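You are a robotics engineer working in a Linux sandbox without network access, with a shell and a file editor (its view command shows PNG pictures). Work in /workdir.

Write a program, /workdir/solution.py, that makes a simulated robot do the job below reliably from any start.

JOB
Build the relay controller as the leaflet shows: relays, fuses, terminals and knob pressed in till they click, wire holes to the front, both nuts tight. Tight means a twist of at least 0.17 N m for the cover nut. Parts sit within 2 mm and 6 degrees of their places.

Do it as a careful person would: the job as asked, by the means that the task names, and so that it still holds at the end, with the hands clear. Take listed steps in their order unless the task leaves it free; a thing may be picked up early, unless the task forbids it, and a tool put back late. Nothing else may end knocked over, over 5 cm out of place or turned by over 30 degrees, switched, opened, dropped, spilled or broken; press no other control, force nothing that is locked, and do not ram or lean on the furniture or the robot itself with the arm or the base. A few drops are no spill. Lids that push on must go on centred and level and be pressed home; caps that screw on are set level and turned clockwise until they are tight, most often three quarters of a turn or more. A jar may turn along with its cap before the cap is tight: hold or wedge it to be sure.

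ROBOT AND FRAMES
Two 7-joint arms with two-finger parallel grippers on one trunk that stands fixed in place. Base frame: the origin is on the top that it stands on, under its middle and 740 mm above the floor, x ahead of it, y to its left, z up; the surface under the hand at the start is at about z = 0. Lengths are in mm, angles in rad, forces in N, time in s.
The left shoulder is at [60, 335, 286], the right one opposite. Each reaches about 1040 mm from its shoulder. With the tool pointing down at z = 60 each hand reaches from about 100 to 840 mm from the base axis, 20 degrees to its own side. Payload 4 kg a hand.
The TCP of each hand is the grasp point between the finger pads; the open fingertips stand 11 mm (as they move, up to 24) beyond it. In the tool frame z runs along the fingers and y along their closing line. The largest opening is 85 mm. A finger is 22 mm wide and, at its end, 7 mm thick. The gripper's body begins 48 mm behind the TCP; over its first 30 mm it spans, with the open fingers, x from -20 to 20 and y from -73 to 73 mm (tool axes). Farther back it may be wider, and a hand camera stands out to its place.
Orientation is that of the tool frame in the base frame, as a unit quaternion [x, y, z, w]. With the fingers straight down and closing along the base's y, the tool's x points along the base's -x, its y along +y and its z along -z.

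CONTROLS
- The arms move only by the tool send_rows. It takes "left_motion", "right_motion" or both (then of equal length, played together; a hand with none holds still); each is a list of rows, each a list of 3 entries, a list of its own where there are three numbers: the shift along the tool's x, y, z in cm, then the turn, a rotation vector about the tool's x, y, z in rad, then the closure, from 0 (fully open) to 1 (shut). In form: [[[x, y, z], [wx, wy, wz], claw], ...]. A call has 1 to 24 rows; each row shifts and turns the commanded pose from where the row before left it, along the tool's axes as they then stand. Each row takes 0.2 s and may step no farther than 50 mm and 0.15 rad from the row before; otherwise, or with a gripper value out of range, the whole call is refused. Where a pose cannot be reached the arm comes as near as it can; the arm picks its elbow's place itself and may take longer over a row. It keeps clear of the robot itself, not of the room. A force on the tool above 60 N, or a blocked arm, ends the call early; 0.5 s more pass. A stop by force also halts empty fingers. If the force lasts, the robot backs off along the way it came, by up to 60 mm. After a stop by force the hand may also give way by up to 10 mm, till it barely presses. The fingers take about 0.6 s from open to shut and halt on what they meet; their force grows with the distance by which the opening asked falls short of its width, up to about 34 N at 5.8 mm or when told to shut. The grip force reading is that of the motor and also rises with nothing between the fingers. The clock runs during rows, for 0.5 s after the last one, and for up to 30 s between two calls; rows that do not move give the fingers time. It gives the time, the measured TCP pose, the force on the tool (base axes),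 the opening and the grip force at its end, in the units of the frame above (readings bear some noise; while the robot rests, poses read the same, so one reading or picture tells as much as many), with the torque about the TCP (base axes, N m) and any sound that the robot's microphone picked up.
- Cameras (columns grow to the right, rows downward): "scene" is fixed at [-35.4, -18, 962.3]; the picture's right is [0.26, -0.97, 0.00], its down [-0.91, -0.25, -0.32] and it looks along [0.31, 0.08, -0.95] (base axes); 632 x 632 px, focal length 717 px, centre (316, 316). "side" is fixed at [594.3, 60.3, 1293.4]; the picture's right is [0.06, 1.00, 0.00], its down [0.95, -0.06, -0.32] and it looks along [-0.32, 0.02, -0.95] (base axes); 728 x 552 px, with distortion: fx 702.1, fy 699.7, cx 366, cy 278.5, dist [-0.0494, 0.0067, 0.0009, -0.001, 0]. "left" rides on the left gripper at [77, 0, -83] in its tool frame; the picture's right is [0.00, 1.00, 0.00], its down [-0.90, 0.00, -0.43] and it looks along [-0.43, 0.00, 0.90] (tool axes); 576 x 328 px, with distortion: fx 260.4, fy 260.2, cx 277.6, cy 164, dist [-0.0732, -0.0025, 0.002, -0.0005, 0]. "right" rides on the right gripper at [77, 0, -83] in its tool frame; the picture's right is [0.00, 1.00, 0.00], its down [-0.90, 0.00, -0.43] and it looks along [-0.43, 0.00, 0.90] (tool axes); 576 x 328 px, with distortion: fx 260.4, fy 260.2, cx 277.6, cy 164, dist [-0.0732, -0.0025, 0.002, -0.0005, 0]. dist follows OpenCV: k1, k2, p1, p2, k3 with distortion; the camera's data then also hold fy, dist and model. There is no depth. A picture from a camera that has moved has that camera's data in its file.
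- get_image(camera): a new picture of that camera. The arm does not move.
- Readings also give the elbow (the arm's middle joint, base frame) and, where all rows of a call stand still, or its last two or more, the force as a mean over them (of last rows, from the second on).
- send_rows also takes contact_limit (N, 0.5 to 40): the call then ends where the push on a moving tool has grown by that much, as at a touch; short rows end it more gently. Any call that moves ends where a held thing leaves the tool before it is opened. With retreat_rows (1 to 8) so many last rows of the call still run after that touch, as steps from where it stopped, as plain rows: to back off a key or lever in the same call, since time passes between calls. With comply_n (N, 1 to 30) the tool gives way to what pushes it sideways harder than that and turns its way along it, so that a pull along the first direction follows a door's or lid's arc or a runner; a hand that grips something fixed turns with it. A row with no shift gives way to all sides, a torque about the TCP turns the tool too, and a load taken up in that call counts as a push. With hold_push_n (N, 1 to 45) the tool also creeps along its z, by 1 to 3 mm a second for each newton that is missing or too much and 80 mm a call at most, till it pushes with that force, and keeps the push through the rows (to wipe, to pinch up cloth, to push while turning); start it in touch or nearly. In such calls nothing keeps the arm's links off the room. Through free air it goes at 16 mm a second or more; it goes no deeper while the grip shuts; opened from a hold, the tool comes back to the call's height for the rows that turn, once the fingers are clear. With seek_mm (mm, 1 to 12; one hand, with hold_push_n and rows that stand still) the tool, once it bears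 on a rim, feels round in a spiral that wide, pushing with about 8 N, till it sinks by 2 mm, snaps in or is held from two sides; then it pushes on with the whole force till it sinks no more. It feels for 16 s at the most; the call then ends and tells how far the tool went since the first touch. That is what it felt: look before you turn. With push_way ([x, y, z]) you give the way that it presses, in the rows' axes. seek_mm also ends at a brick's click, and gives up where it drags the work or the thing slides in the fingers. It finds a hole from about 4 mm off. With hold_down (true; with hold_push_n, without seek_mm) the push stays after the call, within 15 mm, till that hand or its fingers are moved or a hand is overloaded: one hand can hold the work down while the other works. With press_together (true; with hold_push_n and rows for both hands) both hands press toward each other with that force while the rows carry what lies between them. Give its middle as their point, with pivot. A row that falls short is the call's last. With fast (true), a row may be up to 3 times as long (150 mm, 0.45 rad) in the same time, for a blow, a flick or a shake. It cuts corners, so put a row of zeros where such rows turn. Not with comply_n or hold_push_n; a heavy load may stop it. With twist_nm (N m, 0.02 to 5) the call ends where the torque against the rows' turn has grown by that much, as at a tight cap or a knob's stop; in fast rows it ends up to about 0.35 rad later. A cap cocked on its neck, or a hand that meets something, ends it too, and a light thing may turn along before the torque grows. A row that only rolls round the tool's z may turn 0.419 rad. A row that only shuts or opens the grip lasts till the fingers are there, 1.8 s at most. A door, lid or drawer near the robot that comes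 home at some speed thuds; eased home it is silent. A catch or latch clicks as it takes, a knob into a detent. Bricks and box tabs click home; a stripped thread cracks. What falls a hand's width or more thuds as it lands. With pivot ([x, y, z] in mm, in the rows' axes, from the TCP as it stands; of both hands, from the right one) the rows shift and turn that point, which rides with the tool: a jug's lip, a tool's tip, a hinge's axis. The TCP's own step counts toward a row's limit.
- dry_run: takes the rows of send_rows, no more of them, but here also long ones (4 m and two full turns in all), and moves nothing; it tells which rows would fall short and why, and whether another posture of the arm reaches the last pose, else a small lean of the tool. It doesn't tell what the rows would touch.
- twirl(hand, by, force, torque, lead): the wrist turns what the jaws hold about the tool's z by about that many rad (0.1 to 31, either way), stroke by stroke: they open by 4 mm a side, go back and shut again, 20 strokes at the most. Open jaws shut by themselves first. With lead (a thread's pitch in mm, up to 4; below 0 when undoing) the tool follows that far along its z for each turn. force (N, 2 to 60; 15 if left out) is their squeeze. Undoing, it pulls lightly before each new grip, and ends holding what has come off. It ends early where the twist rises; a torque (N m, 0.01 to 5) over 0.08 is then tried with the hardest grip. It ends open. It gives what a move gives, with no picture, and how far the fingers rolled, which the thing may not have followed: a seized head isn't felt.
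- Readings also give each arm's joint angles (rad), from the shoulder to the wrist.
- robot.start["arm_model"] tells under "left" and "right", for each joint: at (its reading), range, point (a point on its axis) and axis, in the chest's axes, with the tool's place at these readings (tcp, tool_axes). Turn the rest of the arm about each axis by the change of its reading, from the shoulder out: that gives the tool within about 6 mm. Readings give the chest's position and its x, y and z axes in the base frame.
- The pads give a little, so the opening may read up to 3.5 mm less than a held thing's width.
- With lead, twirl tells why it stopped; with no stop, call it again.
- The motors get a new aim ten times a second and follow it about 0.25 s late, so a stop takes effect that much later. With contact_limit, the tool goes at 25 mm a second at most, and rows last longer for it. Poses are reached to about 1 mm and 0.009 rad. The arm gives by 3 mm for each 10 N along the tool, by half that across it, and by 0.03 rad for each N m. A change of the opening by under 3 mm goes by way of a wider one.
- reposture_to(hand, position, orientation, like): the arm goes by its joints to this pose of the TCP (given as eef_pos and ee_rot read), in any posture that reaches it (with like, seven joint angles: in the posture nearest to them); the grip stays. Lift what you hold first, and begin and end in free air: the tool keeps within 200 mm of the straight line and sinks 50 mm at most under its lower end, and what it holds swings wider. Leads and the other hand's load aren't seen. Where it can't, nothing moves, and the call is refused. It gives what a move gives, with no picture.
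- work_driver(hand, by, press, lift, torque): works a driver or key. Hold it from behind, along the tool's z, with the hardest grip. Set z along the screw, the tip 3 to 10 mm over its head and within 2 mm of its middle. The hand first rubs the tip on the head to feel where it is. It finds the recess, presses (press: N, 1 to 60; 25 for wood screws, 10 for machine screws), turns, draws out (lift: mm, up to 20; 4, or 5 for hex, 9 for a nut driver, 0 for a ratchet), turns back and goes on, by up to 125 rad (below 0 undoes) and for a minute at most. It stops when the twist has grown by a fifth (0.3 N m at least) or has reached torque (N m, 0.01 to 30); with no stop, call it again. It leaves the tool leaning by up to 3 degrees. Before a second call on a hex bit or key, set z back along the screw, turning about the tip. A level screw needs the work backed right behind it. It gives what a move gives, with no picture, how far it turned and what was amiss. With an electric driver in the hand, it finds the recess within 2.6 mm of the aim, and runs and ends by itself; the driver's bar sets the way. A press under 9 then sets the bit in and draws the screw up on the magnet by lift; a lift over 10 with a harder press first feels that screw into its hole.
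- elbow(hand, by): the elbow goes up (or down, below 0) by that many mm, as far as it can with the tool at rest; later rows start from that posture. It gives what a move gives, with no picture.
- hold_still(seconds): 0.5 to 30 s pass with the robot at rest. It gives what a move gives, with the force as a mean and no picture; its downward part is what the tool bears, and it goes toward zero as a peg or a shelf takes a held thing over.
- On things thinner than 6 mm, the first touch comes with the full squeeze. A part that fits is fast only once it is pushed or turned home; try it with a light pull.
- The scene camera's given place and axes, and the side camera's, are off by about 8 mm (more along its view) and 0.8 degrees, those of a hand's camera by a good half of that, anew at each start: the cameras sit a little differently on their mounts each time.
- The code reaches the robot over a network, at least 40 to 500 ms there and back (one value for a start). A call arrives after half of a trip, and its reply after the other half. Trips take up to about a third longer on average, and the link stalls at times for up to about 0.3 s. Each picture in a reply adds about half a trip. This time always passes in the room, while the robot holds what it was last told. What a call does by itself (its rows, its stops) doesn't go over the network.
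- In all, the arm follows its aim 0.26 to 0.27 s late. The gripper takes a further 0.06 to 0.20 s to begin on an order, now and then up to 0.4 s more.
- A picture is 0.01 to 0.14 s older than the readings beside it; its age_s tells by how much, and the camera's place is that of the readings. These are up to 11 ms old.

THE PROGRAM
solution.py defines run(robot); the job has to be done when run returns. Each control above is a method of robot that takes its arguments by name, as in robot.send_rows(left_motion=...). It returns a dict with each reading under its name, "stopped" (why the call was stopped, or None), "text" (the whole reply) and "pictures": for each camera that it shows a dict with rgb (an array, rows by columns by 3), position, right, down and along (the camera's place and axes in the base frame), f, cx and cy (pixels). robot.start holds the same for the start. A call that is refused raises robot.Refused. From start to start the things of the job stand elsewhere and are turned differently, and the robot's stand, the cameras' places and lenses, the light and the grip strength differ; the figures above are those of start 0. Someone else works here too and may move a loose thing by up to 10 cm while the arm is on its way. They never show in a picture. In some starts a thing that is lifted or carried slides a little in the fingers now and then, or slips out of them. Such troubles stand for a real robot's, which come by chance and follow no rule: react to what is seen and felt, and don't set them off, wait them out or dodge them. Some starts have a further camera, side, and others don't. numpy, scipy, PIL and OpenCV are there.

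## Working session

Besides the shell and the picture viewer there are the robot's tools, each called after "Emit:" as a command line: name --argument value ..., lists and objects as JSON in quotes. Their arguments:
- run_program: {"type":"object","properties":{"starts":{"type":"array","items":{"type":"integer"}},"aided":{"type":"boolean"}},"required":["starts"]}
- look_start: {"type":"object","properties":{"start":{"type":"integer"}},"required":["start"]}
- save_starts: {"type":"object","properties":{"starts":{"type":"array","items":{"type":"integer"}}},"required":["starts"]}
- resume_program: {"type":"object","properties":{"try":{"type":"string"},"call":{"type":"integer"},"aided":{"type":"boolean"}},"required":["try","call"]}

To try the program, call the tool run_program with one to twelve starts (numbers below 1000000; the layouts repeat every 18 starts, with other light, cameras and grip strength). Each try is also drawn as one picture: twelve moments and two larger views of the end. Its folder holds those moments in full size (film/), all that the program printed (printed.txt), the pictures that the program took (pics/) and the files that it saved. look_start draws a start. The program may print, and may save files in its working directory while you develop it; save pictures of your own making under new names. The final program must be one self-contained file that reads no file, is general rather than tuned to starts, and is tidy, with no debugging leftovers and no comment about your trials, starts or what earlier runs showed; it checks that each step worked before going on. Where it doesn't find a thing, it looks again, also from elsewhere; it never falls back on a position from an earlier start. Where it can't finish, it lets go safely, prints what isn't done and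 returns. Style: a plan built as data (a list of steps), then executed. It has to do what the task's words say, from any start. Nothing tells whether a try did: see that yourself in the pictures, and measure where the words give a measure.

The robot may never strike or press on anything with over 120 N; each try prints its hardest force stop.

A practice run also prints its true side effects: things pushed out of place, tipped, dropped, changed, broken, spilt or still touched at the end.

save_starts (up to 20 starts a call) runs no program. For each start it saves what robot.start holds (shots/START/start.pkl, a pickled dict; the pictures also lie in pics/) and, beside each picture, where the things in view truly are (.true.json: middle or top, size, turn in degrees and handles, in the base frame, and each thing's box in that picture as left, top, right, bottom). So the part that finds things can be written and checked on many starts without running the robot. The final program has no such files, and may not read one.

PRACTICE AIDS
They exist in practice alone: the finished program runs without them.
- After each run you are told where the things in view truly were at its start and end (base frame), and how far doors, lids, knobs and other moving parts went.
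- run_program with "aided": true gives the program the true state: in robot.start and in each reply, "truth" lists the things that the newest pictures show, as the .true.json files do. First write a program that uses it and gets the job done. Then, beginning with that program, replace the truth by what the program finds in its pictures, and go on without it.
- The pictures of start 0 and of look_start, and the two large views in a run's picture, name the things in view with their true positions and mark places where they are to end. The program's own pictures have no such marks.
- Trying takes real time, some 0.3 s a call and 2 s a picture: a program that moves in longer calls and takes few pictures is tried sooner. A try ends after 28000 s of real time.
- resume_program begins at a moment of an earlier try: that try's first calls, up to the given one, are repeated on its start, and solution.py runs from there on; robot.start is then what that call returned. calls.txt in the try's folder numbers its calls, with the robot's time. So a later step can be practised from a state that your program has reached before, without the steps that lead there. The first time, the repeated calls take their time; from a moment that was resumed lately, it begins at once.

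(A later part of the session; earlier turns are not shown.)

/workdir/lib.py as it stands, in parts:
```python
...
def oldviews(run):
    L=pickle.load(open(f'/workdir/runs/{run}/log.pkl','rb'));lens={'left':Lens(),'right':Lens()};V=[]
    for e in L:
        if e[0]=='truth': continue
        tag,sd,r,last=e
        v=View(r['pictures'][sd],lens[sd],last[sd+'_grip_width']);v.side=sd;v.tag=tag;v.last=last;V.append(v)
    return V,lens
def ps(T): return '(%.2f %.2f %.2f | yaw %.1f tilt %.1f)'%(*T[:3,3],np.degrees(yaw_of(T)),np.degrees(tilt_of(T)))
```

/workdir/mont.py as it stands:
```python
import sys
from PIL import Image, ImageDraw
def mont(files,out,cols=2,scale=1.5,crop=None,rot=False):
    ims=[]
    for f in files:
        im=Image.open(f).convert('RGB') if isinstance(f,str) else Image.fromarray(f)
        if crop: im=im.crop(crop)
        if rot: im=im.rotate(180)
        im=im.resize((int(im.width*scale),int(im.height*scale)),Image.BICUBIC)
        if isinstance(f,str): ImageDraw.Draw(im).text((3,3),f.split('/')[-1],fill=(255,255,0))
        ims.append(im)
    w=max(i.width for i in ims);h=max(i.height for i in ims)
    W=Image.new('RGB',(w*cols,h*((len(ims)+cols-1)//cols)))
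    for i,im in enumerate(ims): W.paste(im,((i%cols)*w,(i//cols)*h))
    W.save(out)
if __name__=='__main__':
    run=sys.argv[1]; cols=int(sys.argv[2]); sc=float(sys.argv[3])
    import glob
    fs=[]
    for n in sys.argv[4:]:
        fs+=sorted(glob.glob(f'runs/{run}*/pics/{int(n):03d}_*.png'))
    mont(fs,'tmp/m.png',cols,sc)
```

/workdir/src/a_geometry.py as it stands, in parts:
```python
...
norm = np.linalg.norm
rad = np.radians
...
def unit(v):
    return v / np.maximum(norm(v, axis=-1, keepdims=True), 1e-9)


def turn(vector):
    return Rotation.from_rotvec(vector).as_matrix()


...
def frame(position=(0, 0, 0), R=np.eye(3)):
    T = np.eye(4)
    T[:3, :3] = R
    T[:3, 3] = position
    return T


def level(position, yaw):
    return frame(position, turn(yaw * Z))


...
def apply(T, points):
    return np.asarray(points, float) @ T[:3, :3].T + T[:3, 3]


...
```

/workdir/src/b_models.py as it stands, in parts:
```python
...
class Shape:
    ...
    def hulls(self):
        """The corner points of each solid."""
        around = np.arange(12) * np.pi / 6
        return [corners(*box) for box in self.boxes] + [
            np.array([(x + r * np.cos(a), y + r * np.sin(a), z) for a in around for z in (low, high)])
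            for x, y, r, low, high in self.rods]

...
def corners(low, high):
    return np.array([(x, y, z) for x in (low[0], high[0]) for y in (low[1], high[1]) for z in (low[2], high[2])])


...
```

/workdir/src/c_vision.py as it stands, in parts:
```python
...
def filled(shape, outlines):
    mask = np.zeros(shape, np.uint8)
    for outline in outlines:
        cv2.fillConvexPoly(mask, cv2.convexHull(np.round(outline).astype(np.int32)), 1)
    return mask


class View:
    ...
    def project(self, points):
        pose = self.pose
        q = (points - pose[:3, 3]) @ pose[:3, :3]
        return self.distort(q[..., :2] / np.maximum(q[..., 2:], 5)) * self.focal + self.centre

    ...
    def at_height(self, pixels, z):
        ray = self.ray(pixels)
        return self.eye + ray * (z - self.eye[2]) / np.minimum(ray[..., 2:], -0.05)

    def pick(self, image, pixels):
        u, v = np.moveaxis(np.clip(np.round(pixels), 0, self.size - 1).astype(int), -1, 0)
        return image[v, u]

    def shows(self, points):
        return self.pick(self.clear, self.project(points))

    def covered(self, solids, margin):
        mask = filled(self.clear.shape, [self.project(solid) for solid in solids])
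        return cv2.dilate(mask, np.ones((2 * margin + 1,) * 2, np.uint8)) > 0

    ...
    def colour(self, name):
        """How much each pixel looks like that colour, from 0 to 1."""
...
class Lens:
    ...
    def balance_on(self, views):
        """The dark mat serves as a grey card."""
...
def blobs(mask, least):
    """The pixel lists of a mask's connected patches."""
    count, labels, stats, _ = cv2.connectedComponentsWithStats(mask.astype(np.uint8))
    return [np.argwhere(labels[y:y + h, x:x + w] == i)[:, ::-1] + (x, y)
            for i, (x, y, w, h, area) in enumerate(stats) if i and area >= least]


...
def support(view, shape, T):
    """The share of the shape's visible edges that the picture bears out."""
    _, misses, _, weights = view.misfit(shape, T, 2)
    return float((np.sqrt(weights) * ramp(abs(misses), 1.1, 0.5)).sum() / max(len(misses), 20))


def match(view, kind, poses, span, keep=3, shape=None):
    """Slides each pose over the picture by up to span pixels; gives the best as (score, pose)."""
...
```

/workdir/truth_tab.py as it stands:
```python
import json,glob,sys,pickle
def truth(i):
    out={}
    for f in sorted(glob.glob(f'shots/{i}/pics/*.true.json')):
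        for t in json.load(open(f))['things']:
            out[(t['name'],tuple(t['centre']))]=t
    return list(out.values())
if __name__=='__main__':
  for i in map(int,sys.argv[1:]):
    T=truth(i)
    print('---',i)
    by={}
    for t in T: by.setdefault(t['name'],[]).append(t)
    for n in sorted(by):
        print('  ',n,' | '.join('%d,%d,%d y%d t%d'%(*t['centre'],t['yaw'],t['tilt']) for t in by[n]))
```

```bash
cd /workdir && cat > src/e_scene.py <<'EOF'

# ---------------------------------------------------------------- what lies where

MAT_TOP, PAD_TOP, PLATE_TOP = 8.0, 14.0, 16.0
MAP_CORNER, MAP_SIZE = np.array([-150, -700]), np.array([1000, 1500])  # 1 mm cells
SMALL = [kind for kind in SIZES if kind not in ("board", "cover")]
LEAST_SCORE = 0.42
TRUNK = [corners((-60, -45, 0), (45, 45, 900)), corners((0, -30, 0), (85, 30, 160))] + [
    corners((5, y - 55, 0), (115, y + 55, 300)) for y in (330, -330)]


class Thing:
    """A loose part as last seen."""

    def __init__(self, kind, pose, score):
        self.kind, self.pose, self.score = kind, pose, score

    @property
    def middle(self):
        return apply(self.pose, (0, 0, SIZES[self.kind][2] / 2))

    def solids(self):
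        return solids_of(SHAPES[self.kind], self.pose)


def solids_of(shape, T):
    return [apply(T, hull) for hull in shape.hulls()]


def cells(points):
    """Row and column of the height map under each point."""
    index = np.clip(np.round(np.asarray(points)[..., :2] - MAP_CORNER), 0, MAP_SIZE - 1).astype(int)
    return index[..., 0], index[..., 1]


def raised(heights, solids):
    """A copy of a height map with these solids standing in it."""
    heights = heights.copy()
    for solid in sorted(solids, key=lambda solid: solid[:, 2].max()):
        outline = np.stack(cells(solid)[::-1], 1)
        low, high = outline.min(0), outline.max(0) + 1
        part = heights[low[1]:high[1], low[0]:high[0]]
        part[:] = np.maximum(part, filled(part.shape, [outline - low]) * solid[:, 2].max())
    return heights


def resting_poses(kind, spot):
    """All the ways in which a small part may stand or lie on the floor at that spot."""
    dx, dy, dz = SIZES[kind]
    if kind in ROUND:
        rests = [(np.eye(3), dz, 360), (turn(np.pi / 2 * Y), dx, 180 if kind == "spacer" else 360)]
    else:
        sided = kind in WIRE_HOLES
        rests = [(np.eye(3), dz, 360 if sided else 180), (turn(np.pi / 2 * Y), dx, 360), (turn(np.pi / 2 * X), dy, 360),
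                 (turn(np.pi * X), dz, 180)] + [(turn(-np.pi / 2 * Y), dx, 360)] * sided
    poses = []
    for R, height, sweep in rests:
        for yaw in [0] if kind in ROUND and R[2, 2] > 0.5 else rad(np.arange(0, sweep, 15)):
            poses.append(level(spot + height / 2 * Z, yaw) @ frame(R=R) @ frame((0, 0, -dz / 2)))
    return poses


def best_pose(view, kind, poses, span, slack=LYING, keep=4):
    """The best of some guesses once slid and fitted to the picture, as a Thing; None if none shows."""
    things = []
    for _, T in match(view, kind, poses, span, keep):
        for _, T in match(view, kind, [T], 4):
            T = fit([view], SHAPES[kind], T, slack, (3, 2, 2) if kind in SMALL else (5, 4, 3, 3, 2, 2))
            things += [Thing(kind, T, 0.6 * score + 0.4 * support(view, SHAPES[kind], T))
                       for score, _ in match(view, kind, [T], 1)]
    return max(things, key=lambda thing: thing.score, default=None)


def patches(view, mask, z, least, most, length=np.inf):
    """The patches of a mask, laid on the plane at height z, whose area (mm2) and length are in range."""
    found = []
    for pixels in blobs(mask & view.clear, 5):
        points = view.at_height(pixels, z)
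        a, b = view.at_height(pixels.mean(0) + np.eye(2), z) - view.at_height(pixels.mean(0), z)
        if least < len(pixels) * norm(np.cross(a, b)) < most and np.ptp(points, axis=0).max() < length:
            found.append((pixels.mean(0), points))
    return found


def closed(mask, size):
    return cv2.morphologyEx(mask.astype(np.uint8), cv2.MORPH_CLOSE, np.ones((size, size), np.uint8)) > 0


def main_axis(points):
    return np.linalg.svd(points - points.mean(0), full_matrices=False)[2][0]


def see_plate(view):
    """The plate, found by its orange stripe."""
    poses = []
    for _, points in patches(view, view.colour("stripe") > 0.4, PLATE_TOP, 50, 500, 75):
        axis = main_axis(points)
        if np.ptp(points @ axis) > 35 and np.ptp(points @ np.cross(axis, Z)) < 14:
            for yaw in np.arctan2(axis[1], axis[0]) + rad(np.array([-93, -90, -87, 87, 90, 93])):
                poses.append(level(points.mean(0), yaw) @ frame((56, 0, 0)))
    return best_pose(view, "plate", poses, 8, STANDING, 2)


def see_cover(view):
    """The cover, found by its dark label in a pale field."""
    value = cv2.GaussianBlur(view.rgb[..., 1], (0, 0), 1)
    dark = value < 0.72 * cv2.dilate(value, np.ones((25, 25)))
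    poses = []
    for _, points in patches(view, closed(dark, 3) & (view.colour("blue") < 0.5), 66, 900, 2600, 85):
        axis = main_axis(points)
        if np.ptp(points @ axis) > 50 and np.ptp(points @ np.cross(axis, Z)) < 42:
            for yaw in np.arctan2(axis[1], axis[0]) + rad(np.array([-94, -90, -86, 86, 90, 94])):
                poses.append(level(points.mean(0), yaw) @ frame((0, -16, -58)))
    return best_pose(view, "cover", poses, 10, STANDING, 2)


def board_spots(view):
    """Where the board may be, judged by its colours."""
    mask = closed(np.maximum.reduce([view.colour(name) for name in ("blue", "green", "red")]) > 0.5, 5)
    return [points.mean(0) for _, points in patches(view, mask, 20, 3500, 20000, 200)]


def see_board(view):
    """The board, found by its two green sockets; it may lie tilted."""
    sockets = [points.mean(0) for _, points in patches(view, closed(view.colour("green") > 0.4, 5), 24, 150, 1100, 50)]
    tilts = [turn(rad(size) * np.array([np.cos(a), np.sin(a), 0]))
             for size, n in ((0, 1), (7, 6), (14, 12)) for a in np.arange(n) * 2 * np.pi / n]
    poses = [level((a + b) / 2, np.arctan2(*(a - b)[1::-1]) - np.pi / 2 + spin) @ frame(R=R) @ frame((35, 0, -6))
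             for a in sockets for b in sockets if 42 < norm(a - b) < 59 for R in tilts for spin in (-0.04, 0.04)]
    return best_pose(view, "board", poses, 8, FREE, 6)


class Scene:
    """The table as far as it is known: the ground, the loose parts and the controller so far."""

    def __init__(self):
        self.ground = raised(np.zeros(MAP_SIZE, np.float32), TRUNK)
        self.things = []
        self.plate = None
        self.build = SHAPES["plate"]

    def heights(self, without=None, small=True):
        solids = [] if self.plate is None else solids_of(self.build, self.plate)
        for thing in self.things:
            if thing is not without and (small or thing.kind not in SMALL):
                solids += thing.solids()
        return raised(self.ground, solids)

    def large_solids(self):
        return solids_of(self.build, self.plate) + [
            solid for thing in self.things if thing.kind not in SMALL for solid in thing.solids()]

    def map_ground(self, views):
        """Enters the mat, the foam and the standing leaflet into the height map."""
        grid = np.stack(np.meshgrid(np.arange(70, 700, 1.0), np.arange(-600, 700, 1.0), indexing="ij"), -1)

        def regions(colour, z, close, trim):
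            votes, seen = np.zeros((2, *grid.shape[:2]))
            for view in views:
                pixels = view.project(np.dstack([grid, np.full(grid.shape[:2], z)]))
                free = view.pick(view.clear & ~view.covered(self.large_solids(), 3), pixels)
                weight = free / (1e4 + ((grid - view.eye[:2]) ** 2).sum(2)) ** 2
                votes += weight * cv2.remap(view.colour(colour), pixels.astype(np.float32), None, cv2.INTER_LINEAR)
                seen += weight
            mask = closed(votes > 0.5 * seen, close).astype(np.uint8)
            mask = cv2.morphologyEx(mask, cv2.MORPH_OPEN, np.ones((trim, trim), np.uint8))
            return sorted((grid[p[:, 1], p[:, 0]].astype(np.float32) for p in blobs(mask, 120)), key=len)[::-1]

        def slab(points, top):
            return np.c_[cv2.boxPoints(cv2.minAreaRect(points)), np.full(4, top)]

        slabs = [slab(points, MAT_TOP) for points in regions("grey", MAT_TOP, 3, 9)[:1]]
        slabs += [slab(points, PLATE_TOP if i else PAD_TOP) for i, points in enumerate(regions("pink", PAD_TOP, 3, 3))]
        self.ground = raised(self.ground, slabs)
        for points in regions("pale", 0, 9, 19)[:1]:
            if len(points) > 5000:
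                self.add_leaflet(cv2.convexHull(points)[:, 0])

    def add_leaflet(self, outline):
        """The leaflet rises steeply from its foot, the long side of its outline that faces the robot."""
        sides = np.roll(outline, -1, 0) - outline
        along = unit(sides[np.argmax(-sides[:, 1] - abs(sides[:, 0]))])
        back = np.array([-along[1], along[0]])
        foot = (outline @ back).min()
        ends = outline[outline @ back < foot + 15] @ along
        x, y = np.indices(MAP_SIZE, np.float32) + MAP_CORNER[:, None, None]
        behind, beside = x * back[0] + y * back[1] - foot, x * along[0] + y * along[1]
        within = (beside > ends.min() - 12) & (beside < ends.max() + 12)
        self.ground = np.maximum(self.ground, within * np.clip(1.6 * behind + 4, 0, 260)).astype(np.float32)

    def sight(self, view, kinds, near=None, radius=np.inf):
        """The small parts of these kinds that a picture shows, best first."""
        floor = self.heights(small=False)
        found = []
        for kind in kinds:
            spots = [self.landing(view, pixel, floor, min(SIZES[kind]) / 2 if kind != "nut" else 14)
                     for pixel in self.clues(view, kind)]
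            spots = [spot for spot in spots if spot is not None and (near is None or norm((spot - near)[:2]) < radius)]
            if kind == "nut":
                guesses = match(view, kind, [frame(spot) for spot in spots], 13, 8)
                spots = [np.r_[T[:2, 3], floor[cells(T[:3, 3])]] for _, T in guesses]
            found += [best_pose(view, kind, resting_poses(kind, spot), int(3500 / norm(spot - view.eye))) for spot in spots]
        kept = []
        for thing in sorted((t for t in found if t and t.score > LEAST_SCORE), key=lambda t: -t.score):
            if not any(overlap(thing, other) for other in kept) and view.shows(thing.solids()[0]).mean() > 0.7:
                kept.append(thing)
        return kept

    def clues(self, view, kind):
        """Pixels at which a part of this kind may be."""
        if kind == "nut":
            pixels = np.array([(u, v) for u in range(12, view.size[0], 24) for v in range(12, view.size[1], 24)])
            return pixels[view.pick(view.clear, pixels)]
        dx, dy, dz = SIZES[kind]
        colours = ("red", "black") if kind == "knob" else (COLOUR_OF[kind],)
        return [pixel for colour in colours
                for pixel, _ in patches(view, closed(view.colour(colour) > 0.5, 3), 20, 0.25 * dx * dy,
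                                        2.6 * dy * dz, 1.6 * norm(SIZES[kind]))]

    @staticmethod
    def landing(view, pixel, floor, above):
        """The spot of floor under a point that is seen at this pixel and lies so high above the floor."""
        heights = np.arange(75.0, -1, -1)
        line = view.at_height(np.tile(pixel, (len(heights), 1)), heights[:, None] + above)
        under = floor[cells(line)]
        i = np.argmax(under >= heights)
        if 0 < i and under[i] < 70 and 70 < line[i, 0] < 700 and abs(line[i, 1]) < 650:
            return np.r_[line[i, :2], under[i]]
        return None


def overlap(a, b):
    return norm((a.middle - b.middle)[:2]) < (min(SIZES[a.kind]) + min(SIZES[b.kind])) / 2

EOF
cat > t.py <<'EOF'
from lib import *
import time
for s in map(int,sys.argv[1:]):
    V,lens=oldviews(f'006_start{s}')
    for sd in lens: lens[sd].balance_on([v for v in V if v.side==sd])
    t=time.time();S=Scene()
    P=[see_plate(v) for v in V];C=[see_cover(v) for v in V];B=[see_board(v) for v in V]
    print('---',s,lens['left'].balance,lens['right'].balance,'%.1f'%(time.time()-t))
    for n,L in(('plate',P),('cover',C),('board',B)): print(n,' '.join('-' if not p else '%.2f'%p.score+(ps(p.pose) if p.score>.45 else '') for p in L))
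    print('spots',[np.round(p).tolist() for v in V for p in board_spots(v)])
    print('true',[(t['name'][11:],t['centre'],t['yaw']+90,t['tilt']) for t in truth(s%18) if 'controller' in t['name']])
EOF
python3 t.py 18 19 20 21 22 23 24 25 26
```

```text
--- 18 [1.13 1.07 1.04] [1.1  0.98 0.94] 13.5
plate 0.25 0.71(331.20 71.95 16.64 | yaw 0.5 tilt 0.0) 0.72(330.32 67.57 25.78 | yaw -0.3 tilt 0.0) 0.73(328.99 65.05 25.04 | yaw -0.4 tilt 0.0) 0.80(327.50 66.02 24.29 | yaw -0.5 tilt 0.0) 0.75(327.76 67.52 26.07 | yaw -0.3 tilt 0.0)
cover 0.78(395.82 285.16 5.83 | yaw 0.5 tilt 0.0) 0.82(395.46 286.83 7.39 | yaw 0.5 tilt 0.0) 0.24 0.23 - 0.73(395.14 282.66 15.94 | yaw -0.5 tilt 0.0)
board 0.53(221.79 263.81 10.50 | yaw 149.9 tilt 10.6) 0.56(223.01 265.22 13.12 | yaw 150.1 tilt 9.7) - - 0.57(221.90 261.51 24.71 | yaw 149.2 tilt 11.0) 0.60(222.01 263.32 23.93 | yaw 149.2 tilt 10.3)
spots [[257.0, 281.0, 20.0], [221.0, 258.0, 20.0], [206.0, 220.0, 20.0], [211.0, 262.0, 20.0], [228.0, 271.0, 20.0]]
true [('board', [218.0, 265.0, 43.0], 150.0, 11), ('cover', [396.0, 285.0, 37.0], 0.0, 0)]
--- 19 [1.   0.98 0.99] [1.   0.98 0.98] 11.0
plate - 0.72(329.90 66.08 24.96 | yaw -0.2 tilt 0.0) 0.73(317.11 70.27 11.43 | yaw 0.2 tilt 0.0) 0.75(316.78 70.69 10.39 | yaw 0.2 tilt 0.0) 0.83(317.36 71.48 8.04 | yaw 0.1 tilt 0.0) 0.76(317.76 71.27 11.17 | yaw 0.6 tilt 0.0)
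cover 0.86(407.96 312.80 16.12 | yaw -1.8 tilt 0.0) 0.83(408.12 312.76 15.74 | yaw -1.7 tilt 0.0) 0.23 0.18 0.80(393.51 318.07 1.89 | yaw -1.4 tilt 0.0) 0.76(393.95 318.10 2.46 | yaw -1.3 tilt 0.0)
board 0.64(229.46 283.13 24.77 | yaw -173.4 tilt 15.5) 0.60(229.56 283.03 24.39 | yaw -173.9 tilt 15.5) - - 0.62(215.43 288.17 10.30 | yaw -173.4 tilt 16.1) 0.61(214.97 288.38 10.42 | yaw -173.4 tilt 15.3)
spots [[252.0, 281.0, 20.0], [231.0, 282.0, 20.0], [223.0, 244.0, 20.0], [219.0, 229.0, 20.0], [218.0, 278.0, 20.0], [228.0, 279.0, 20.0]]
true [('board', [221.0, 287.0, 43.0], 186.0, 16), ('cover', [407.0, 317.0, 37.0], -1.0, 0)]
--- 20 [0.93 0.94 0.95] [0.99 0.92 0.88] 6.3
plate 0.66(331.07 -28.60 11.67 | yaw -0.4 tilt 0.0) 0.73(330.55 -32.88 9.84 | yaw -0.4 tilt 0.0) 0.75(323.95 -29.24 13.42 | yaw 0.1 tilt 0.0) 0.72(322.85 -28.63 12.76 | yaw -0.0 tilt 0.0) 0.80(323.78 -28.33 12.65 | yaw 0.1 tilt 0.0) 0.77(323.98 -28.90 12.22 | yaw 0.2 tilt 0.0)
cover 0.79(397.02 183.63 3.85 | yaw -0.2 tilt 0.0) 0.84(397.41 181.81 3.41 | yaw -0.4 tilt 0.0) 0.22 - - 0.75(389.41 186.22 4.02 | yaw 0.1 tilt 0.0)
board - - - - 0.58(202.62 240.80 10.40 | yaw -85.1 tilt 9.0) -
spots [[263.0, 243.0, 20.0], [215.0, 239.0, 20.0], [241.0, 236.0, 20.0], [199.0, 213.0, 20.0], [170.0, 225.0, 20.0], [238.0, 239.0, 20.0]]
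true [('board', [204.0, 240.0, 41.0], -85.0, 10), ('cover', [396.0, 185.0, 37.0], 0.0, 0)]
--- 21 [1.09 1.05 1.06] [1.01 0.88 0.83] 9.0
plate 0.69(329.16 78.71 15.71 | yaw -0.3 tilt 0.0) 0.72(329.00 75.13 15.59 | yaw -0.5 tilt 0.0) 0.64(333.45 61.73 17.58 | yaw 0.3 tilt 0.0) 0.75(330.88 64.24 16.08 | yaw 0.3 tilt 0.0) 0.80(332.26 66.23 15.05 | yaw 0.0 tilt 0.0) 0.76(332.80 65.48 13.66 | yaw 0.3 tilt 0.0)
cover 0.79(410.00 362.35 8.73 | yaw -24.4 tilt 0.0) 0.79(409.68 360.43 10.58 | yaw -24.7 tilt 0.0) 0.25 0.28 0.26 0.62(411.46 350.53 6.40 | yaw -23.9 tilt 0.0)
board - - - - 0.61(232.02 365.95 10.13 | yaw -53.8 tilt 5.6) 0.64(231.94 364.92 10.49 | yaw -53.8 tilt 5.6)
spots [[260.0, 387.0, 20.0], [231.0, 354.0, 20.0], [244.0, 356.0, 20.0]]
true [('board', [231.0, 372.0, 41.0], -54.0, 6), ('cover', [410.0, 355.0, 37.0], -24.0, 0)]
--- 22 [1.07 1.   0.97] [1.11 1.05 1.05] 8.0
plate 0.72(335.21 70.69 17.22 | yaw 0.2 tilt 0.0) 0.73(334.79 70.20 16.40 | yaw 0.3 tilt 0.0) 0.70(330.20 70.94 15.13 | yaw -0.1 tilt 0.0) 0.74(329.93 69.26 16.34 | yaw -0.4 tilt 0.0) 0.83(328.83 69.80 14.99 | yaw -0.3 tilt 0.0) 0.77(329.21 71.67 16.79 | yaw -0.1 tilt 0.0)
cover 0.81(404.36 378.17 9.39 | yaw -146.2 tilt 0.0) 0.70(404.74 379.02 8.56 | yaw -146.2 tilt 0.0) 0.31 0.21 - 0.69(401.25 380.25 6.60 | yaw -146.6 tilt 0.0)
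board - 0.60(239.50 335.46 16.66 | yaw 12.9 tilt 5.3) - - 0.62(236.22 337.69 14.18 | yaw 12.2 tilt 5.7) 0.60(235.12 338.89 14.34 | yaw 12.0 tilt 5.8)
spots [[261.0, 328.0, 20.0], [253.0, 316.0, 20.0], [238.0, 326.0, 20.0], [240.0, 325.0, 20.0]]
true [('board', [236.0, 338.0, 45.0], 13.0, 6), ('cover', [401.0, 378.0, 37.0], 214.0, 0)]
--- 23 [1.08 1.04 1.07] [1.   0.99 1.01] 7.8
plate 0.68(322.90 73.53 12.95 | yaw 0.6 tilt 0.0) 0.72(323.15 74.03 11.78 | yaw 0.4 tilt 0.0) 0.74(337.49 63.07 21.00 | yaw -0.1 tilt 0.0) 0.76(336.03 62.44 24.17 | yaw -0.3 tilt 0.0) 0.84(335.11 63.79 21.81 | yaw -0.3 tilt 0.0) 0.80(335.12 64.84 18.87 | yaw -0.0 tilt 0.0)
cover 0.87(415.88 285.93 8.33 | yaw 6.5 tilt 0.0) 0.82(416.36 286.60 6.02 | yaw 6.1 tilt 0.0) 0.23 0.21 - 0.75(429.85 276.70 11.98 | yaw 5.7 tilt 0.0)
board - 0.62(202.24 364.38 14.34 | yaw 1.2 tilt 13.3) - - 0.63(217.31 356.78 16.36 | yaw 0.7 tilt 14.3) -
spots [[202.0, 359.0, 20.0], [218.0, 348.0, 20.0], [227.0, 349.0, 20.0]]
true [('board', [204.0, 361.0, 39.0], 1.0, 14), ('cover', [424.0, 282.0, 37.0], 6.0, 0)]
--- 24 [1.07 1.04 1.02] [1.   1.01 1.05] 8.9
plate - - 0.71(330.12 -28.34 22.07 | yaw -0.0 tilt 0.0) 0.74(329.14 -27.89 21.12 | yaw -0.0 tilt 0.0) 0.79(329.29 -27.10 17.29 | yaw -0.2 tilt 0.0) 0.76(328.80 -26.72 17.42 | yaw -0.5 tilt 0.0)
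cover 0.81(421.21 225.05 0.23 | yaw 5.8 tilt 0.0) 0.80(421.40 225.99 -0.41 | yaw 5.7 tilt 0.0) 0.25 0.25 - -
board - 0.54(187.57 193.55 2.52 | yaw -145.1 tilt 5.4) - 0.58(183.64 196.98 14.88 | yaw -145.4 tilt 6.0) 0.58(183.24 197.80 12.15 | yaw -145.4 tilt 5.6) 0.59(182.86 198.05 12.28 | yaw -145.5 tilt 5.8)
spots [[194.0, 179.0, 20.0], [222.0, 183.0, 20.0], [188.0, 186.0, 20.0], [173.0, 217.0, 20.0], [172.0, 217.0, 20.0]]
true [('board', [182.0, 196.0, 37.0], 215.0, 6), ('cover', [418.0, 225.0, 37.0], 5.0, 0)]
--- 25 [1.06 1.02 1.06] [1.04 1.04 1.09] 8.1
plate 0.76(333.29 165.57 20.48 | yaw 0.2 tilt 0.0) 0.76(333.03 166.48 21.60 | yaw 0.3 tilt 0.0) 0.77(332.74 166.78 14.87 | yaw -0.1 tilt 0.0) 0.77(332.73 165.24 15.02 | yaw -0.2 tilt 0.0) 0.74(332.53 166.19 15.14 | yaw -0.1 tilt 0.0) 0.73(332.24 166.99 15.07 | yaw -0.1 tilt 0.0)
cover 0.84(398.26 380.95 10.94 | yaw 0.2 tilt 0.0) - - 0.09 0.76(399.39 383.01 5.13 | yaw -0.0 tilt 0.0) 0.79(398.78 383.09 5.67 | yaw -0.1 tilt 0.0)
board - 0.58(250.71 423.32 18.51 | yaw 79.0 tilt 1.0) - - 0.61(251.93 423.96 15.58 | yaw 78.5 tilt 0.5) 0.59(251.11 425.84 14.57 | yaw 78.5 tilt 0.4)
spots [[274.0, 414.0, 20.0], [255.0, 417.0, 20.0], [262.0, 415.0, 20.0]]
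true [('board', [249.0, 427.0, 45.0], 78.0, 0), ('cover', [396.0, 385.0, 37.0], 0.0, 0)]
--- 26 [1.08 1.07 1.08] [0.98 0.99 1.04] 10.0
plate - 0.66(326.96 -30.81 14.31 | yaw -0.1 tilt 0.0) 0.72(327.40 -29.73 13.40 | yaw -0.2 tilt 0.0) 0.72(326.69 -30.33 14.46 | yaw -0.1 tilt 0.0) 0.78(326.27 -29.87 12.11 | yaw -0.2 tilt 0.0) 0.79(326.17 -29.72 13.38 | yaw -0.2 tilt 0.0)
cover 0.79(393.17 183.94 6.52 | yaw -0.0 tilt 0.0) 0.86(393.84 183.49 5.12 | yaw 0.1 tilt 0.0) 0.21 - - -
board - 0.54(188.74 121.64 7.10 | yaw 16.6 tilt 10.0) - 0.60(188.79 123.89 7.44 | yaw 16.4 tilt 10.3) 0.59(189.14 122.67 10.60 | yaw 16.1 tilt 11.6) 0.60(188.92 123.49 8.76 | yaw 16.2 tilt 11.2)
spots [[192.0, 128.0, 20.0], [225.0, 108.0, 20.0], [184.0, 114.0, 20.0], [175.0, 119.0, 20.0], [182.0, 117.0, 20.0]]
true [('board', [187.0, 122.0, 37.0], 16.0, 10), ('cover', [396.0, 185.0, 37.0], 0.0, 0)]
```

```bash
cd /workdir && ls -la . src runs && wc -l src/*.py && cat src/a_geometry.py src/b_models.py
```

```text
.:
total 88
drwxr-xr-x  8 agent agent 4096 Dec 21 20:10 .
drwxr-xr-x 22 root  root  4096 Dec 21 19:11 ..
-rw-r--r--  1 agent agent 1540 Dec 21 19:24 dev.py
-rw-r--r--  1 agent agent  843 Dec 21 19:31 dims2.py
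-rw-r--r--  1 agent agent 2059 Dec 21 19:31 dims3.py
-rw-r--r--  1 agent agent 1409 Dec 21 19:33 dims4.py
-rw-r--r--  1 agent agent 2141 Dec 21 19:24 explore_base.py
-rw-r--r--  1 agent agent 1374 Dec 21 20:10 lib.py
-rw-r--r--  1 agent agent  936 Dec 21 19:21 mont.py
drwxr-xr-x  2 agent agent 4096 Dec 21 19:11 pics
drwxr-xr-x 21 agent agent 4096 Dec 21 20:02 runs
drwxr-xr-x 20 agent agent 4096 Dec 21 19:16 shots
-rwxr-xr-x  1 agent agent  223 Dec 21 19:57 show.sh
-rw-r--r--  1 agent agent 7991 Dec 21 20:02 solution.py
drwxr-xr-x  2 agent agent 4096 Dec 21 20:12 src
drwxr-xr-x  3 agent agent 4096 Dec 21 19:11 start0
-rw-r--r--  1 agent agent 4201 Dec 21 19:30 survey_dims.py
-rw-r--r--  1 agent agent  720 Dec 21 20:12 t.py
drwxr-xr-x  2 agent agent 4096 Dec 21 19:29 tmp
-rw-r--r--  1 agent agent  527 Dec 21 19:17 truth_tab.py

runs:
total 84
drwxr-xr-x 21 agent agent 4096 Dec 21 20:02 .
drwxr-xr-x  8 agent agent 4096 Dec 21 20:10 ..
drwxr-xr-x  3 agent agent 4096 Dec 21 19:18 002_start4
drwxr-xr-x  4 agent agent 4096 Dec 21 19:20 003_start0
drwxr-xr-x  4 agent agent 4096 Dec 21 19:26 004_start15
drwxr-xr-x  4 agent agent 4096 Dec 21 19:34 005_start4
drwxr-xr-x  4 agent agent 4096 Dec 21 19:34 005_start5
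drwxr-xr-x  4 agent agent 4096 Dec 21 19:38 006_start18
drwxr-xr-x  4 agent agent 4096 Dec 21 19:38 006_start19
drwxr-xr-x  4 agent agent 4096 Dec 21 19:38 006_start20
drwxr-xr-x  4 agent agent 4096 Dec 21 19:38 006_start21
drwxr-xr-x  4 agent agent 4096 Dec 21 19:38 006_start22
drwxr-xr-x  4 agent agent 4096 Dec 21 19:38 006_start23
drwxr-xr-x  4 agent agent 4096 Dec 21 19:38 006_start24
drwxr-xr-x  4 agent agent 4096 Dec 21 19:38 006_start25
drwxr-xr-x  4 agent agent 4096 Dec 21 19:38 006_start26
drwxr-xr-x  4 agent agent 4096 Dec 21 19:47 007_start0
drwxr-xr-x  4 agent agent 4096 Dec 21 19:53 008_start7
drwxr-xr-x  4 agent agent 4096 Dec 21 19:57 009_start7
drwxr-xr-x  4 agent agent 4096 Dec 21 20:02 010_start0
drwxr-xr-x  4 agent agent 4096 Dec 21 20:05 011_start0

src:
total 68
drwxr-xr-x 2 agent agent  4096 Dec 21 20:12 .
drwxr-xr-x 8 agent agent  4096 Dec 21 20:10 ..
-rw-r--r-- 1 agent agent  1576 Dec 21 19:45 a_geometry.py
-rw-r--r-- 1 agent agent  9796 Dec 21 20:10 b_models.py
-rw-r--r-- 1 agent agent 12552 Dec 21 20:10 c_vision.py
-rw-r--r-- 1 agent agent  3262 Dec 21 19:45 d_hand.py
-rw-r--r-- 1 agent agent 11387 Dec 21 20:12 e_scene.py
-rw-r--r-- 1 agent agent  5746 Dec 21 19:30 v0.py
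-rw-r--r-- 1 agent agent   586 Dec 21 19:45 x_debug.py
   71 src/a_geometry.py
  200 src/b_models.py
  259 src/c_vision.py
   83 src/d_hand.py
  234 src/e_scene.py
  104 src/v0.py
   14 src/x_debug.py
  965 total
import cv2
import numpy as np
from scipy.spatial import cKDTree
from scipy.spatial.transform import Rotation

# ---------------------------------------------------------------- geometry

X, Y, Z = np.eye(3)
inv = np.linalg.inv
norm = np.linalg.norm
rad = np.radians


class Trouble(Exception):
    """An attempt at a step has failed; the step may be tried again."""


def unit(v):
    return v / np.maximum(norm(v, axis=-1, keepdims=True), 1e-9)


def turn(vector):
    return Rotation.from_rotvec(vector).as_matrix()


def turn_vector(R):
    return Rotation.from_matrix(R[:3, :3]).as_rotvec()


def frame(position=(0, 0, 0), R=np.eye(3)):
    T = np.eye(4)
    T[:3, :3] = R
    T[:3, 3] = position
    return T


def level(position, yaw):
    return frame(position, turn(yaw * Z))


def shifted(T, by):
    return frame(T[:3, 3] + by, T[:3, :3])


def apply(T, points):
    return np.asarray(points, float) @ T[:3, :3].T + T[:3, 3]


def yaw_of(T):
    return np.arctan2(T[1, 0] - T[0, 1], T[0, 0] + T[1, 1])


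def tilt_of(T):
    return np.arccos(np.clip(T[2, 2], -1, 1))


def gap(A, B):
    """Distance and angle between two poses."""
    return norm(A[:3, 3] - B[:3, 3]), norm(turn_vector(A[:3, :3].T @ B[:3, :3]))


def swing(a, b):
    """The least rotation that takes direction a to direction b."""
    axis = np.cross(a, b)
    return turn(unit(axis) * np.arctan2(norm(axis), a @ b))


def downward(yaw, lean=0.0):
    """Tool pointing down; at yaw 0 its camera is on the robot's side. Lean lifts the camera."""
    return turn(yaw * Z) @ turn((np.pi + lean) * Y)


# ---------------------------------------------------------------- models of the parts
# A part's frame: origin under the middle of its body, x to the controller's back, z up.


class Shape:
    """The edges that a thing shows in pictures, and the boxes and upright rods that it fills."""

    def __init__(self, step=1.5):
        self.step = step
        self.edges = np.zeros((0, 13))  # point, direction, normals of both faces, drawn on one face
        self.boxes, self.rods = [], []

    def line(self, a, b, face, other, drawn=False):
        a, b = np.array(a, float), np.array(b, float)
        length = norm(b - a)
        n = max(1, int((length - 1) / self.step))
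        shares = (0.5 + (np.arange(n) + 0.5) / n * (length - 1)) / length
        rows = [[*(a + k * (b - a)), *unit(b - a), *face, *other, drawn] for k in shares]
        self.edges = np.vstack([self.edges, rows])
        return self

    def patch(self, middle, u, v):
        """A rectangle on a face, given by its two half sides; u x v points out of the face."""
        middle = np.array(middle, float)
        for a, b in ((u, v), (-u, v), (v, u), (-v, u)):
            self.line(middle + a - b, middle + a + b, unit(np.cross(u, v)), unit(a), True)
        return self

    def ring(self, x, y, radius, z, face=Z, drawn=True):
        n = int(np.clip(2 * np.pi * radius / self.step, 8, 36))
        outs = [np.array([np.cos(a), np.sin(a), 0]) for a in np.arange(n) * 2 * np.pi / n]
        rows = [[*(radius * o + (x, y, z)), *np.cross(Z, o), *face, *o, drawn] for o in outs]
        self.edges = np.vstack([self.edges, rows])
        return self

    def box(self, x, y, dx, dy, low, high, foot=True):
        self.boxes.append([[x - dx / 2, y - dy / 2, low], [x + dx / 2, y + dy / 2, high]])
        half_x, half_y = dx / 2 * X, dy / 2 * Y
        for a, b in ((half_x, half_y), (half_y, -half_x), (-half_x, -half_y), (-half_y, half_x)):
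            m = a + (x, y, 0)
            self.line(m - b + high * Z, m + b + high * Z, Z, unit(a))
            if foot:
                self.line(m - b + low * Z, m + b + low * Z, -Z, unit(a))
            if foot and high - low > 5:
                self.line(m + b + low * Z, m + b + high * Z, unit(a), unit(b))
        return self

    def rod(self, x, y, radius, low, high):
        self.rods.append([x, y, radius, low, high])
        return self.ring(x, y, radius, high, Z, False).ring(x, y, radius, low, -Z, False)

    def blades(self, places):
        for x, y in places:
            for face in (X, -X):
                for side in (Y, -Y):
                    self.line(side + (x, y, -4), side + (x, y, 0), face, side, True)
        return self

    def joined(self, other, at, edges=True):
        """This shape with another one standing at a place in it."""
        both = Shape(self.step)
        moved = other.edges + np.r_[at, np.zeros(10)]
        both.edges = np.vstack([self.edges, moved]) if edges else self.edges
        both.boxes = self.boxes + [np.add(box, at) for box in other.boxes]
        both.rods = self.rods + [np.add(rod, [at[0], at[1], 0, at[2], at[2]]) for rod in other.rods]
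        return both

    def hulls(self):
        """The corner points of each solid."""
        around = np.arange(12) * np.pi / 6
        return [corners(*box) for box in self.boxes] + [
            np.array([(x + r * np.cos(a), y + r * np.sin(a), z) for a in around for z in (low, high)])
            for x, y, r, low, high in self.rods]

    def hides(self, eye, points):
        ways = unit(eye - points)
        ways[abs(ways) < 1e-9] = 1e-9
        hidden = np.zeros(len(points), bool)
        for low, high in self.boxes:
            a, b = (np.add(low, 0.05) - points) / ways, (np.add(high, -0.05) - points) / ways
            hidden |= np.maximum(a, b).min(1) > np.maximum(np.minimum(a, b).max(1), 0) + 0.1
        flat = (ways[:, :2] ** 2).sum(1)
        for x, y, r, low, high in self.rods:
            off = points[:, :2] - (x, y)
            mid = -(off * ways[:, :2]).sum(1) / flat
            half = np.sqrt(np.maximum(mid ** 2 - ((off ** 2).sum(1) - (r - 0.05) ** 2) / flat, 0))
            a, b = (low + 0.05 - points[:, 2]) / ways[:, 2], (high - 0.05 - points[:, 2]) / ways[:, 2]
            enter = np.maximum(np.maximum(mid - half, np.minimum(a, b)), 0)
            hidden |= np.minimum(mid + half, np.maximum(a, b)) > enter + 0.1
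        return hidden

    def seen_from(self, eye):
        """Visible edge points, their directions and, on the outline, the outward direction."""
        rows = [self.edges]
        for x, y, r, low, high in self.rods:
            towards = (eye - (x, y, 0)) * (1, 1, 0)
            angle = np.arccos(min(1, r / max(norm(towards), 1e-9)))
            for out in (turn(s * angle * Z) @ unit(towards) for s in (1, -1)):
                heights = np.arange(low + 1, high - 0.5, self.step)
                rows.append([[*(r * out + (x, y, z)), *Z, *unit(towards), *out, 2] for z in heights])
        rows = np.vstack(rows)
        sight = unit(eye - rows[:, :3])
        a, b, drawn = (sight * rows[:, 6:9]).sum(1), (sight * rows[:, 9:12]).sum(1), rows[:, 12]
        near, far = np.maximum(a, b), np.minimum(a, b)
        shown = np.where(drawn > 0, a > 0.15, (near > 0.15) & ((far < 0) | (far > 0.2)))
        shown &= ~self.hides(eye, rows[:, :3])
        outline = (drawn == 2) | ((drawn == 0) & (far < 0))
        across = np.cross(rows[:, 3:6], sight)
        side = np.sign((across * (rows[:, 9:12] + (drawn == 0)[:, None] * rows[:, 6:9])).sum(1))
        return rows[shown, :3], rows[shown, 3:6], (across * (side * outline)[:, None])[shown]


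def corners(low, high):
    return np.array([(x, y, z) for x in (low[0], high[0]) for y in (low[1], high[1]) for z in (low[2], high[2])])


PINS = [(36, 52), (36, -52), (-36, 62), (-36, -62)]
STUDS = [(0, 68), (0, -68)]
SHAFT = (0, -38)
PIN_TOP, STUD_TOP, SHAFT_TOP, SOCKET_TOP = 19.0, 69.0, 57.0, 9.0
SOCKETS = {"relay": [(0, -9), (0, 18), (0, 45)], "blue fuse": [(36, -30)], "red fuse": [(36, 0)],
           "green terminal": [(-35, -26), (-35, 26)], "supply terminal": [(35, 30)]}
SIZES = {"spacer": (12, 12, 12), "nut": (24, 24, 14), "knob": (20, 20, 16), "relay": (16, 20, 29),
         "blue fuse": (9, 20, 25), "red fuse": (9, 20, 25), "green terminal": (14, 28, 26),
         "supply terminal": (14, 16.5, 26), "board": (92, 148, 9), "cover": (104, 160, 58)}
WIRE_HOLES = {"green terminal": (-9.75, -3.25, 3.25, 9.75), "supply terminal": (-3.6, 3.6)}
ROUND = ("spacer", "nut", "knob")


def plate_shape():
    shape = Shape(2.5).box(0, 0, 116, 174, -8, 0, foot=False)
    shape.line((-54, -30, 0), (-54, 30, 0), Z, X, True)
    for x, y in PINS:
        shape.rod(x, y, 2.4, 0, PIN_TOP)
    for x, y in STUDS:
        shape.rod(x, y, 2.9, 0, STUD_TOP)
    return shape


def board_shape():
    """The board's origin is on its upper face."""
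    shape = Shape(2.5).box(0, 0, 92, 148, -1.6, 0, foot=False)
    for places, radius in ((PINS, 2.85), (STUDS, 3.5)):
        for x, y in places:
            shape.ring(x, y, radius, 0)
    for kind, places in SOCKETS.items():
        dx, dy, _ = SIZES[kind]
        for x, y in places:
            shape.box(x, y, dx + 4.7, dy + 4.7, 0, SOCKET_TOP)
    return shape.box(*SHAFT, 14, 14, 0, 12).rod(*SHAFT, 3, 12, SHAFT_TOP)


def cover_shape():
    shape = Shape(3.0).box(0, 0, 104, 160, 0, 28.5).box(0, 0, 45, 160, 28.5, 58)
    shape.patch((0, 16, 58), 15 * X, 33 * Y).ring(*SHAFT, 4, 58)
    for x, y in STUDS:
        shape.ring(x, y, 3.5, 58)
    for kind, places in SOCKETS.items():
        dx, dy, _ = SIZES[kind]
        for x, y in places if kind != "relay" else ():
            shape.patch((x, y, 28.5), (dx / 2 + 1.5) * X, (dy / 2 + 1.5) * Y)
    return shape


def small_shape(kind):
    dx, dy, dz = SIZES[kind]
    if kind in ROUND:
        shape = Shape().rod(0, 0, dx / 2, 0, dz).ring(0, 0, 8 if kind == "knob" else 3, dz)
        return shape.ring(0, 0, 3, 0, -Z)
    shape = Shape().box(0, 0, dx, dy, 0, dz)
    for y in WIRE_HOLES.get(kind, ()):
        shape.patch((-dx / 2, y, 19), 2.4 * Z, 1.9 * Y).ring(1.5, y, 2.1, dz)
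    rows = {"relay": (-5, 0, 5), "green terminal": (-7.7, -2.6, 2.6, 7.7), "supply terminal": (-2.6, 2.6)}
    return shape.blades([(x, y) for x in ((-3, 3) if kind == "relay" else (0,)) for y in rows.get(kind, (-5, 5))])


SHAPES = {kind: small_shape(kind) for kind in SIZES if kind not in ("board", "cover")}
SHAPES.update(plate=plate_shape(), board=board_shape(), cover=cover_shape())


def fingertip(opening):
    """How far the fingertips stand beyond the TCP."""
    return np.sqrt(57.15 ** 2 - (opening / 2 - 5) ** 2) - 33.15


def gripper_solids(opening):
    """The corner points of the convex pieces of a gripper and its wrist, in the tool frame."""
    tip, inner = fingertip(opening), opening / 2
    outlines = [(11, [(inner, tip), (inner + 7.3, tip), (inner + 7.3, tip - 38), (inner, tip - 38)]),
                (11, [(inner + 7, tip - 6.5), (inner + 12.5, tip - 6.5), (inner + 12.5, tip - 40), (inner + 7, tip - 40)]),
                (14, [(inner + 1, tip - 38), (inner + 13, tip - 39), (inner + 30, tip - 44), (inner + 31, tip - 55)]),
                (19, [(inner + 1, tip - 42), (inner + 14, tip - 42), (20, -80), (7, -80)]),
                (19, [(inner + 20, tip - 47), (inner + 31, tip - 47), (68, -68), (68, -92), (50, -88)])]
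    solids = [np.array([(x, s * y, z) for x in (-half, half) for y, z in outline])
              for half, outline in outlines for s in (1, -1)]
    return solids + [corners((-20, -36, -80), (20, 36, -48)), corners((-40, -42, -150), (40, 42, -80)),
                     corners((-58, -20, -125), (-38, 20, -78)), corners((38, -17, -120), (98, 17, -80)),
                     corners((-48, -48, -360), (48, 48, -150))]
```

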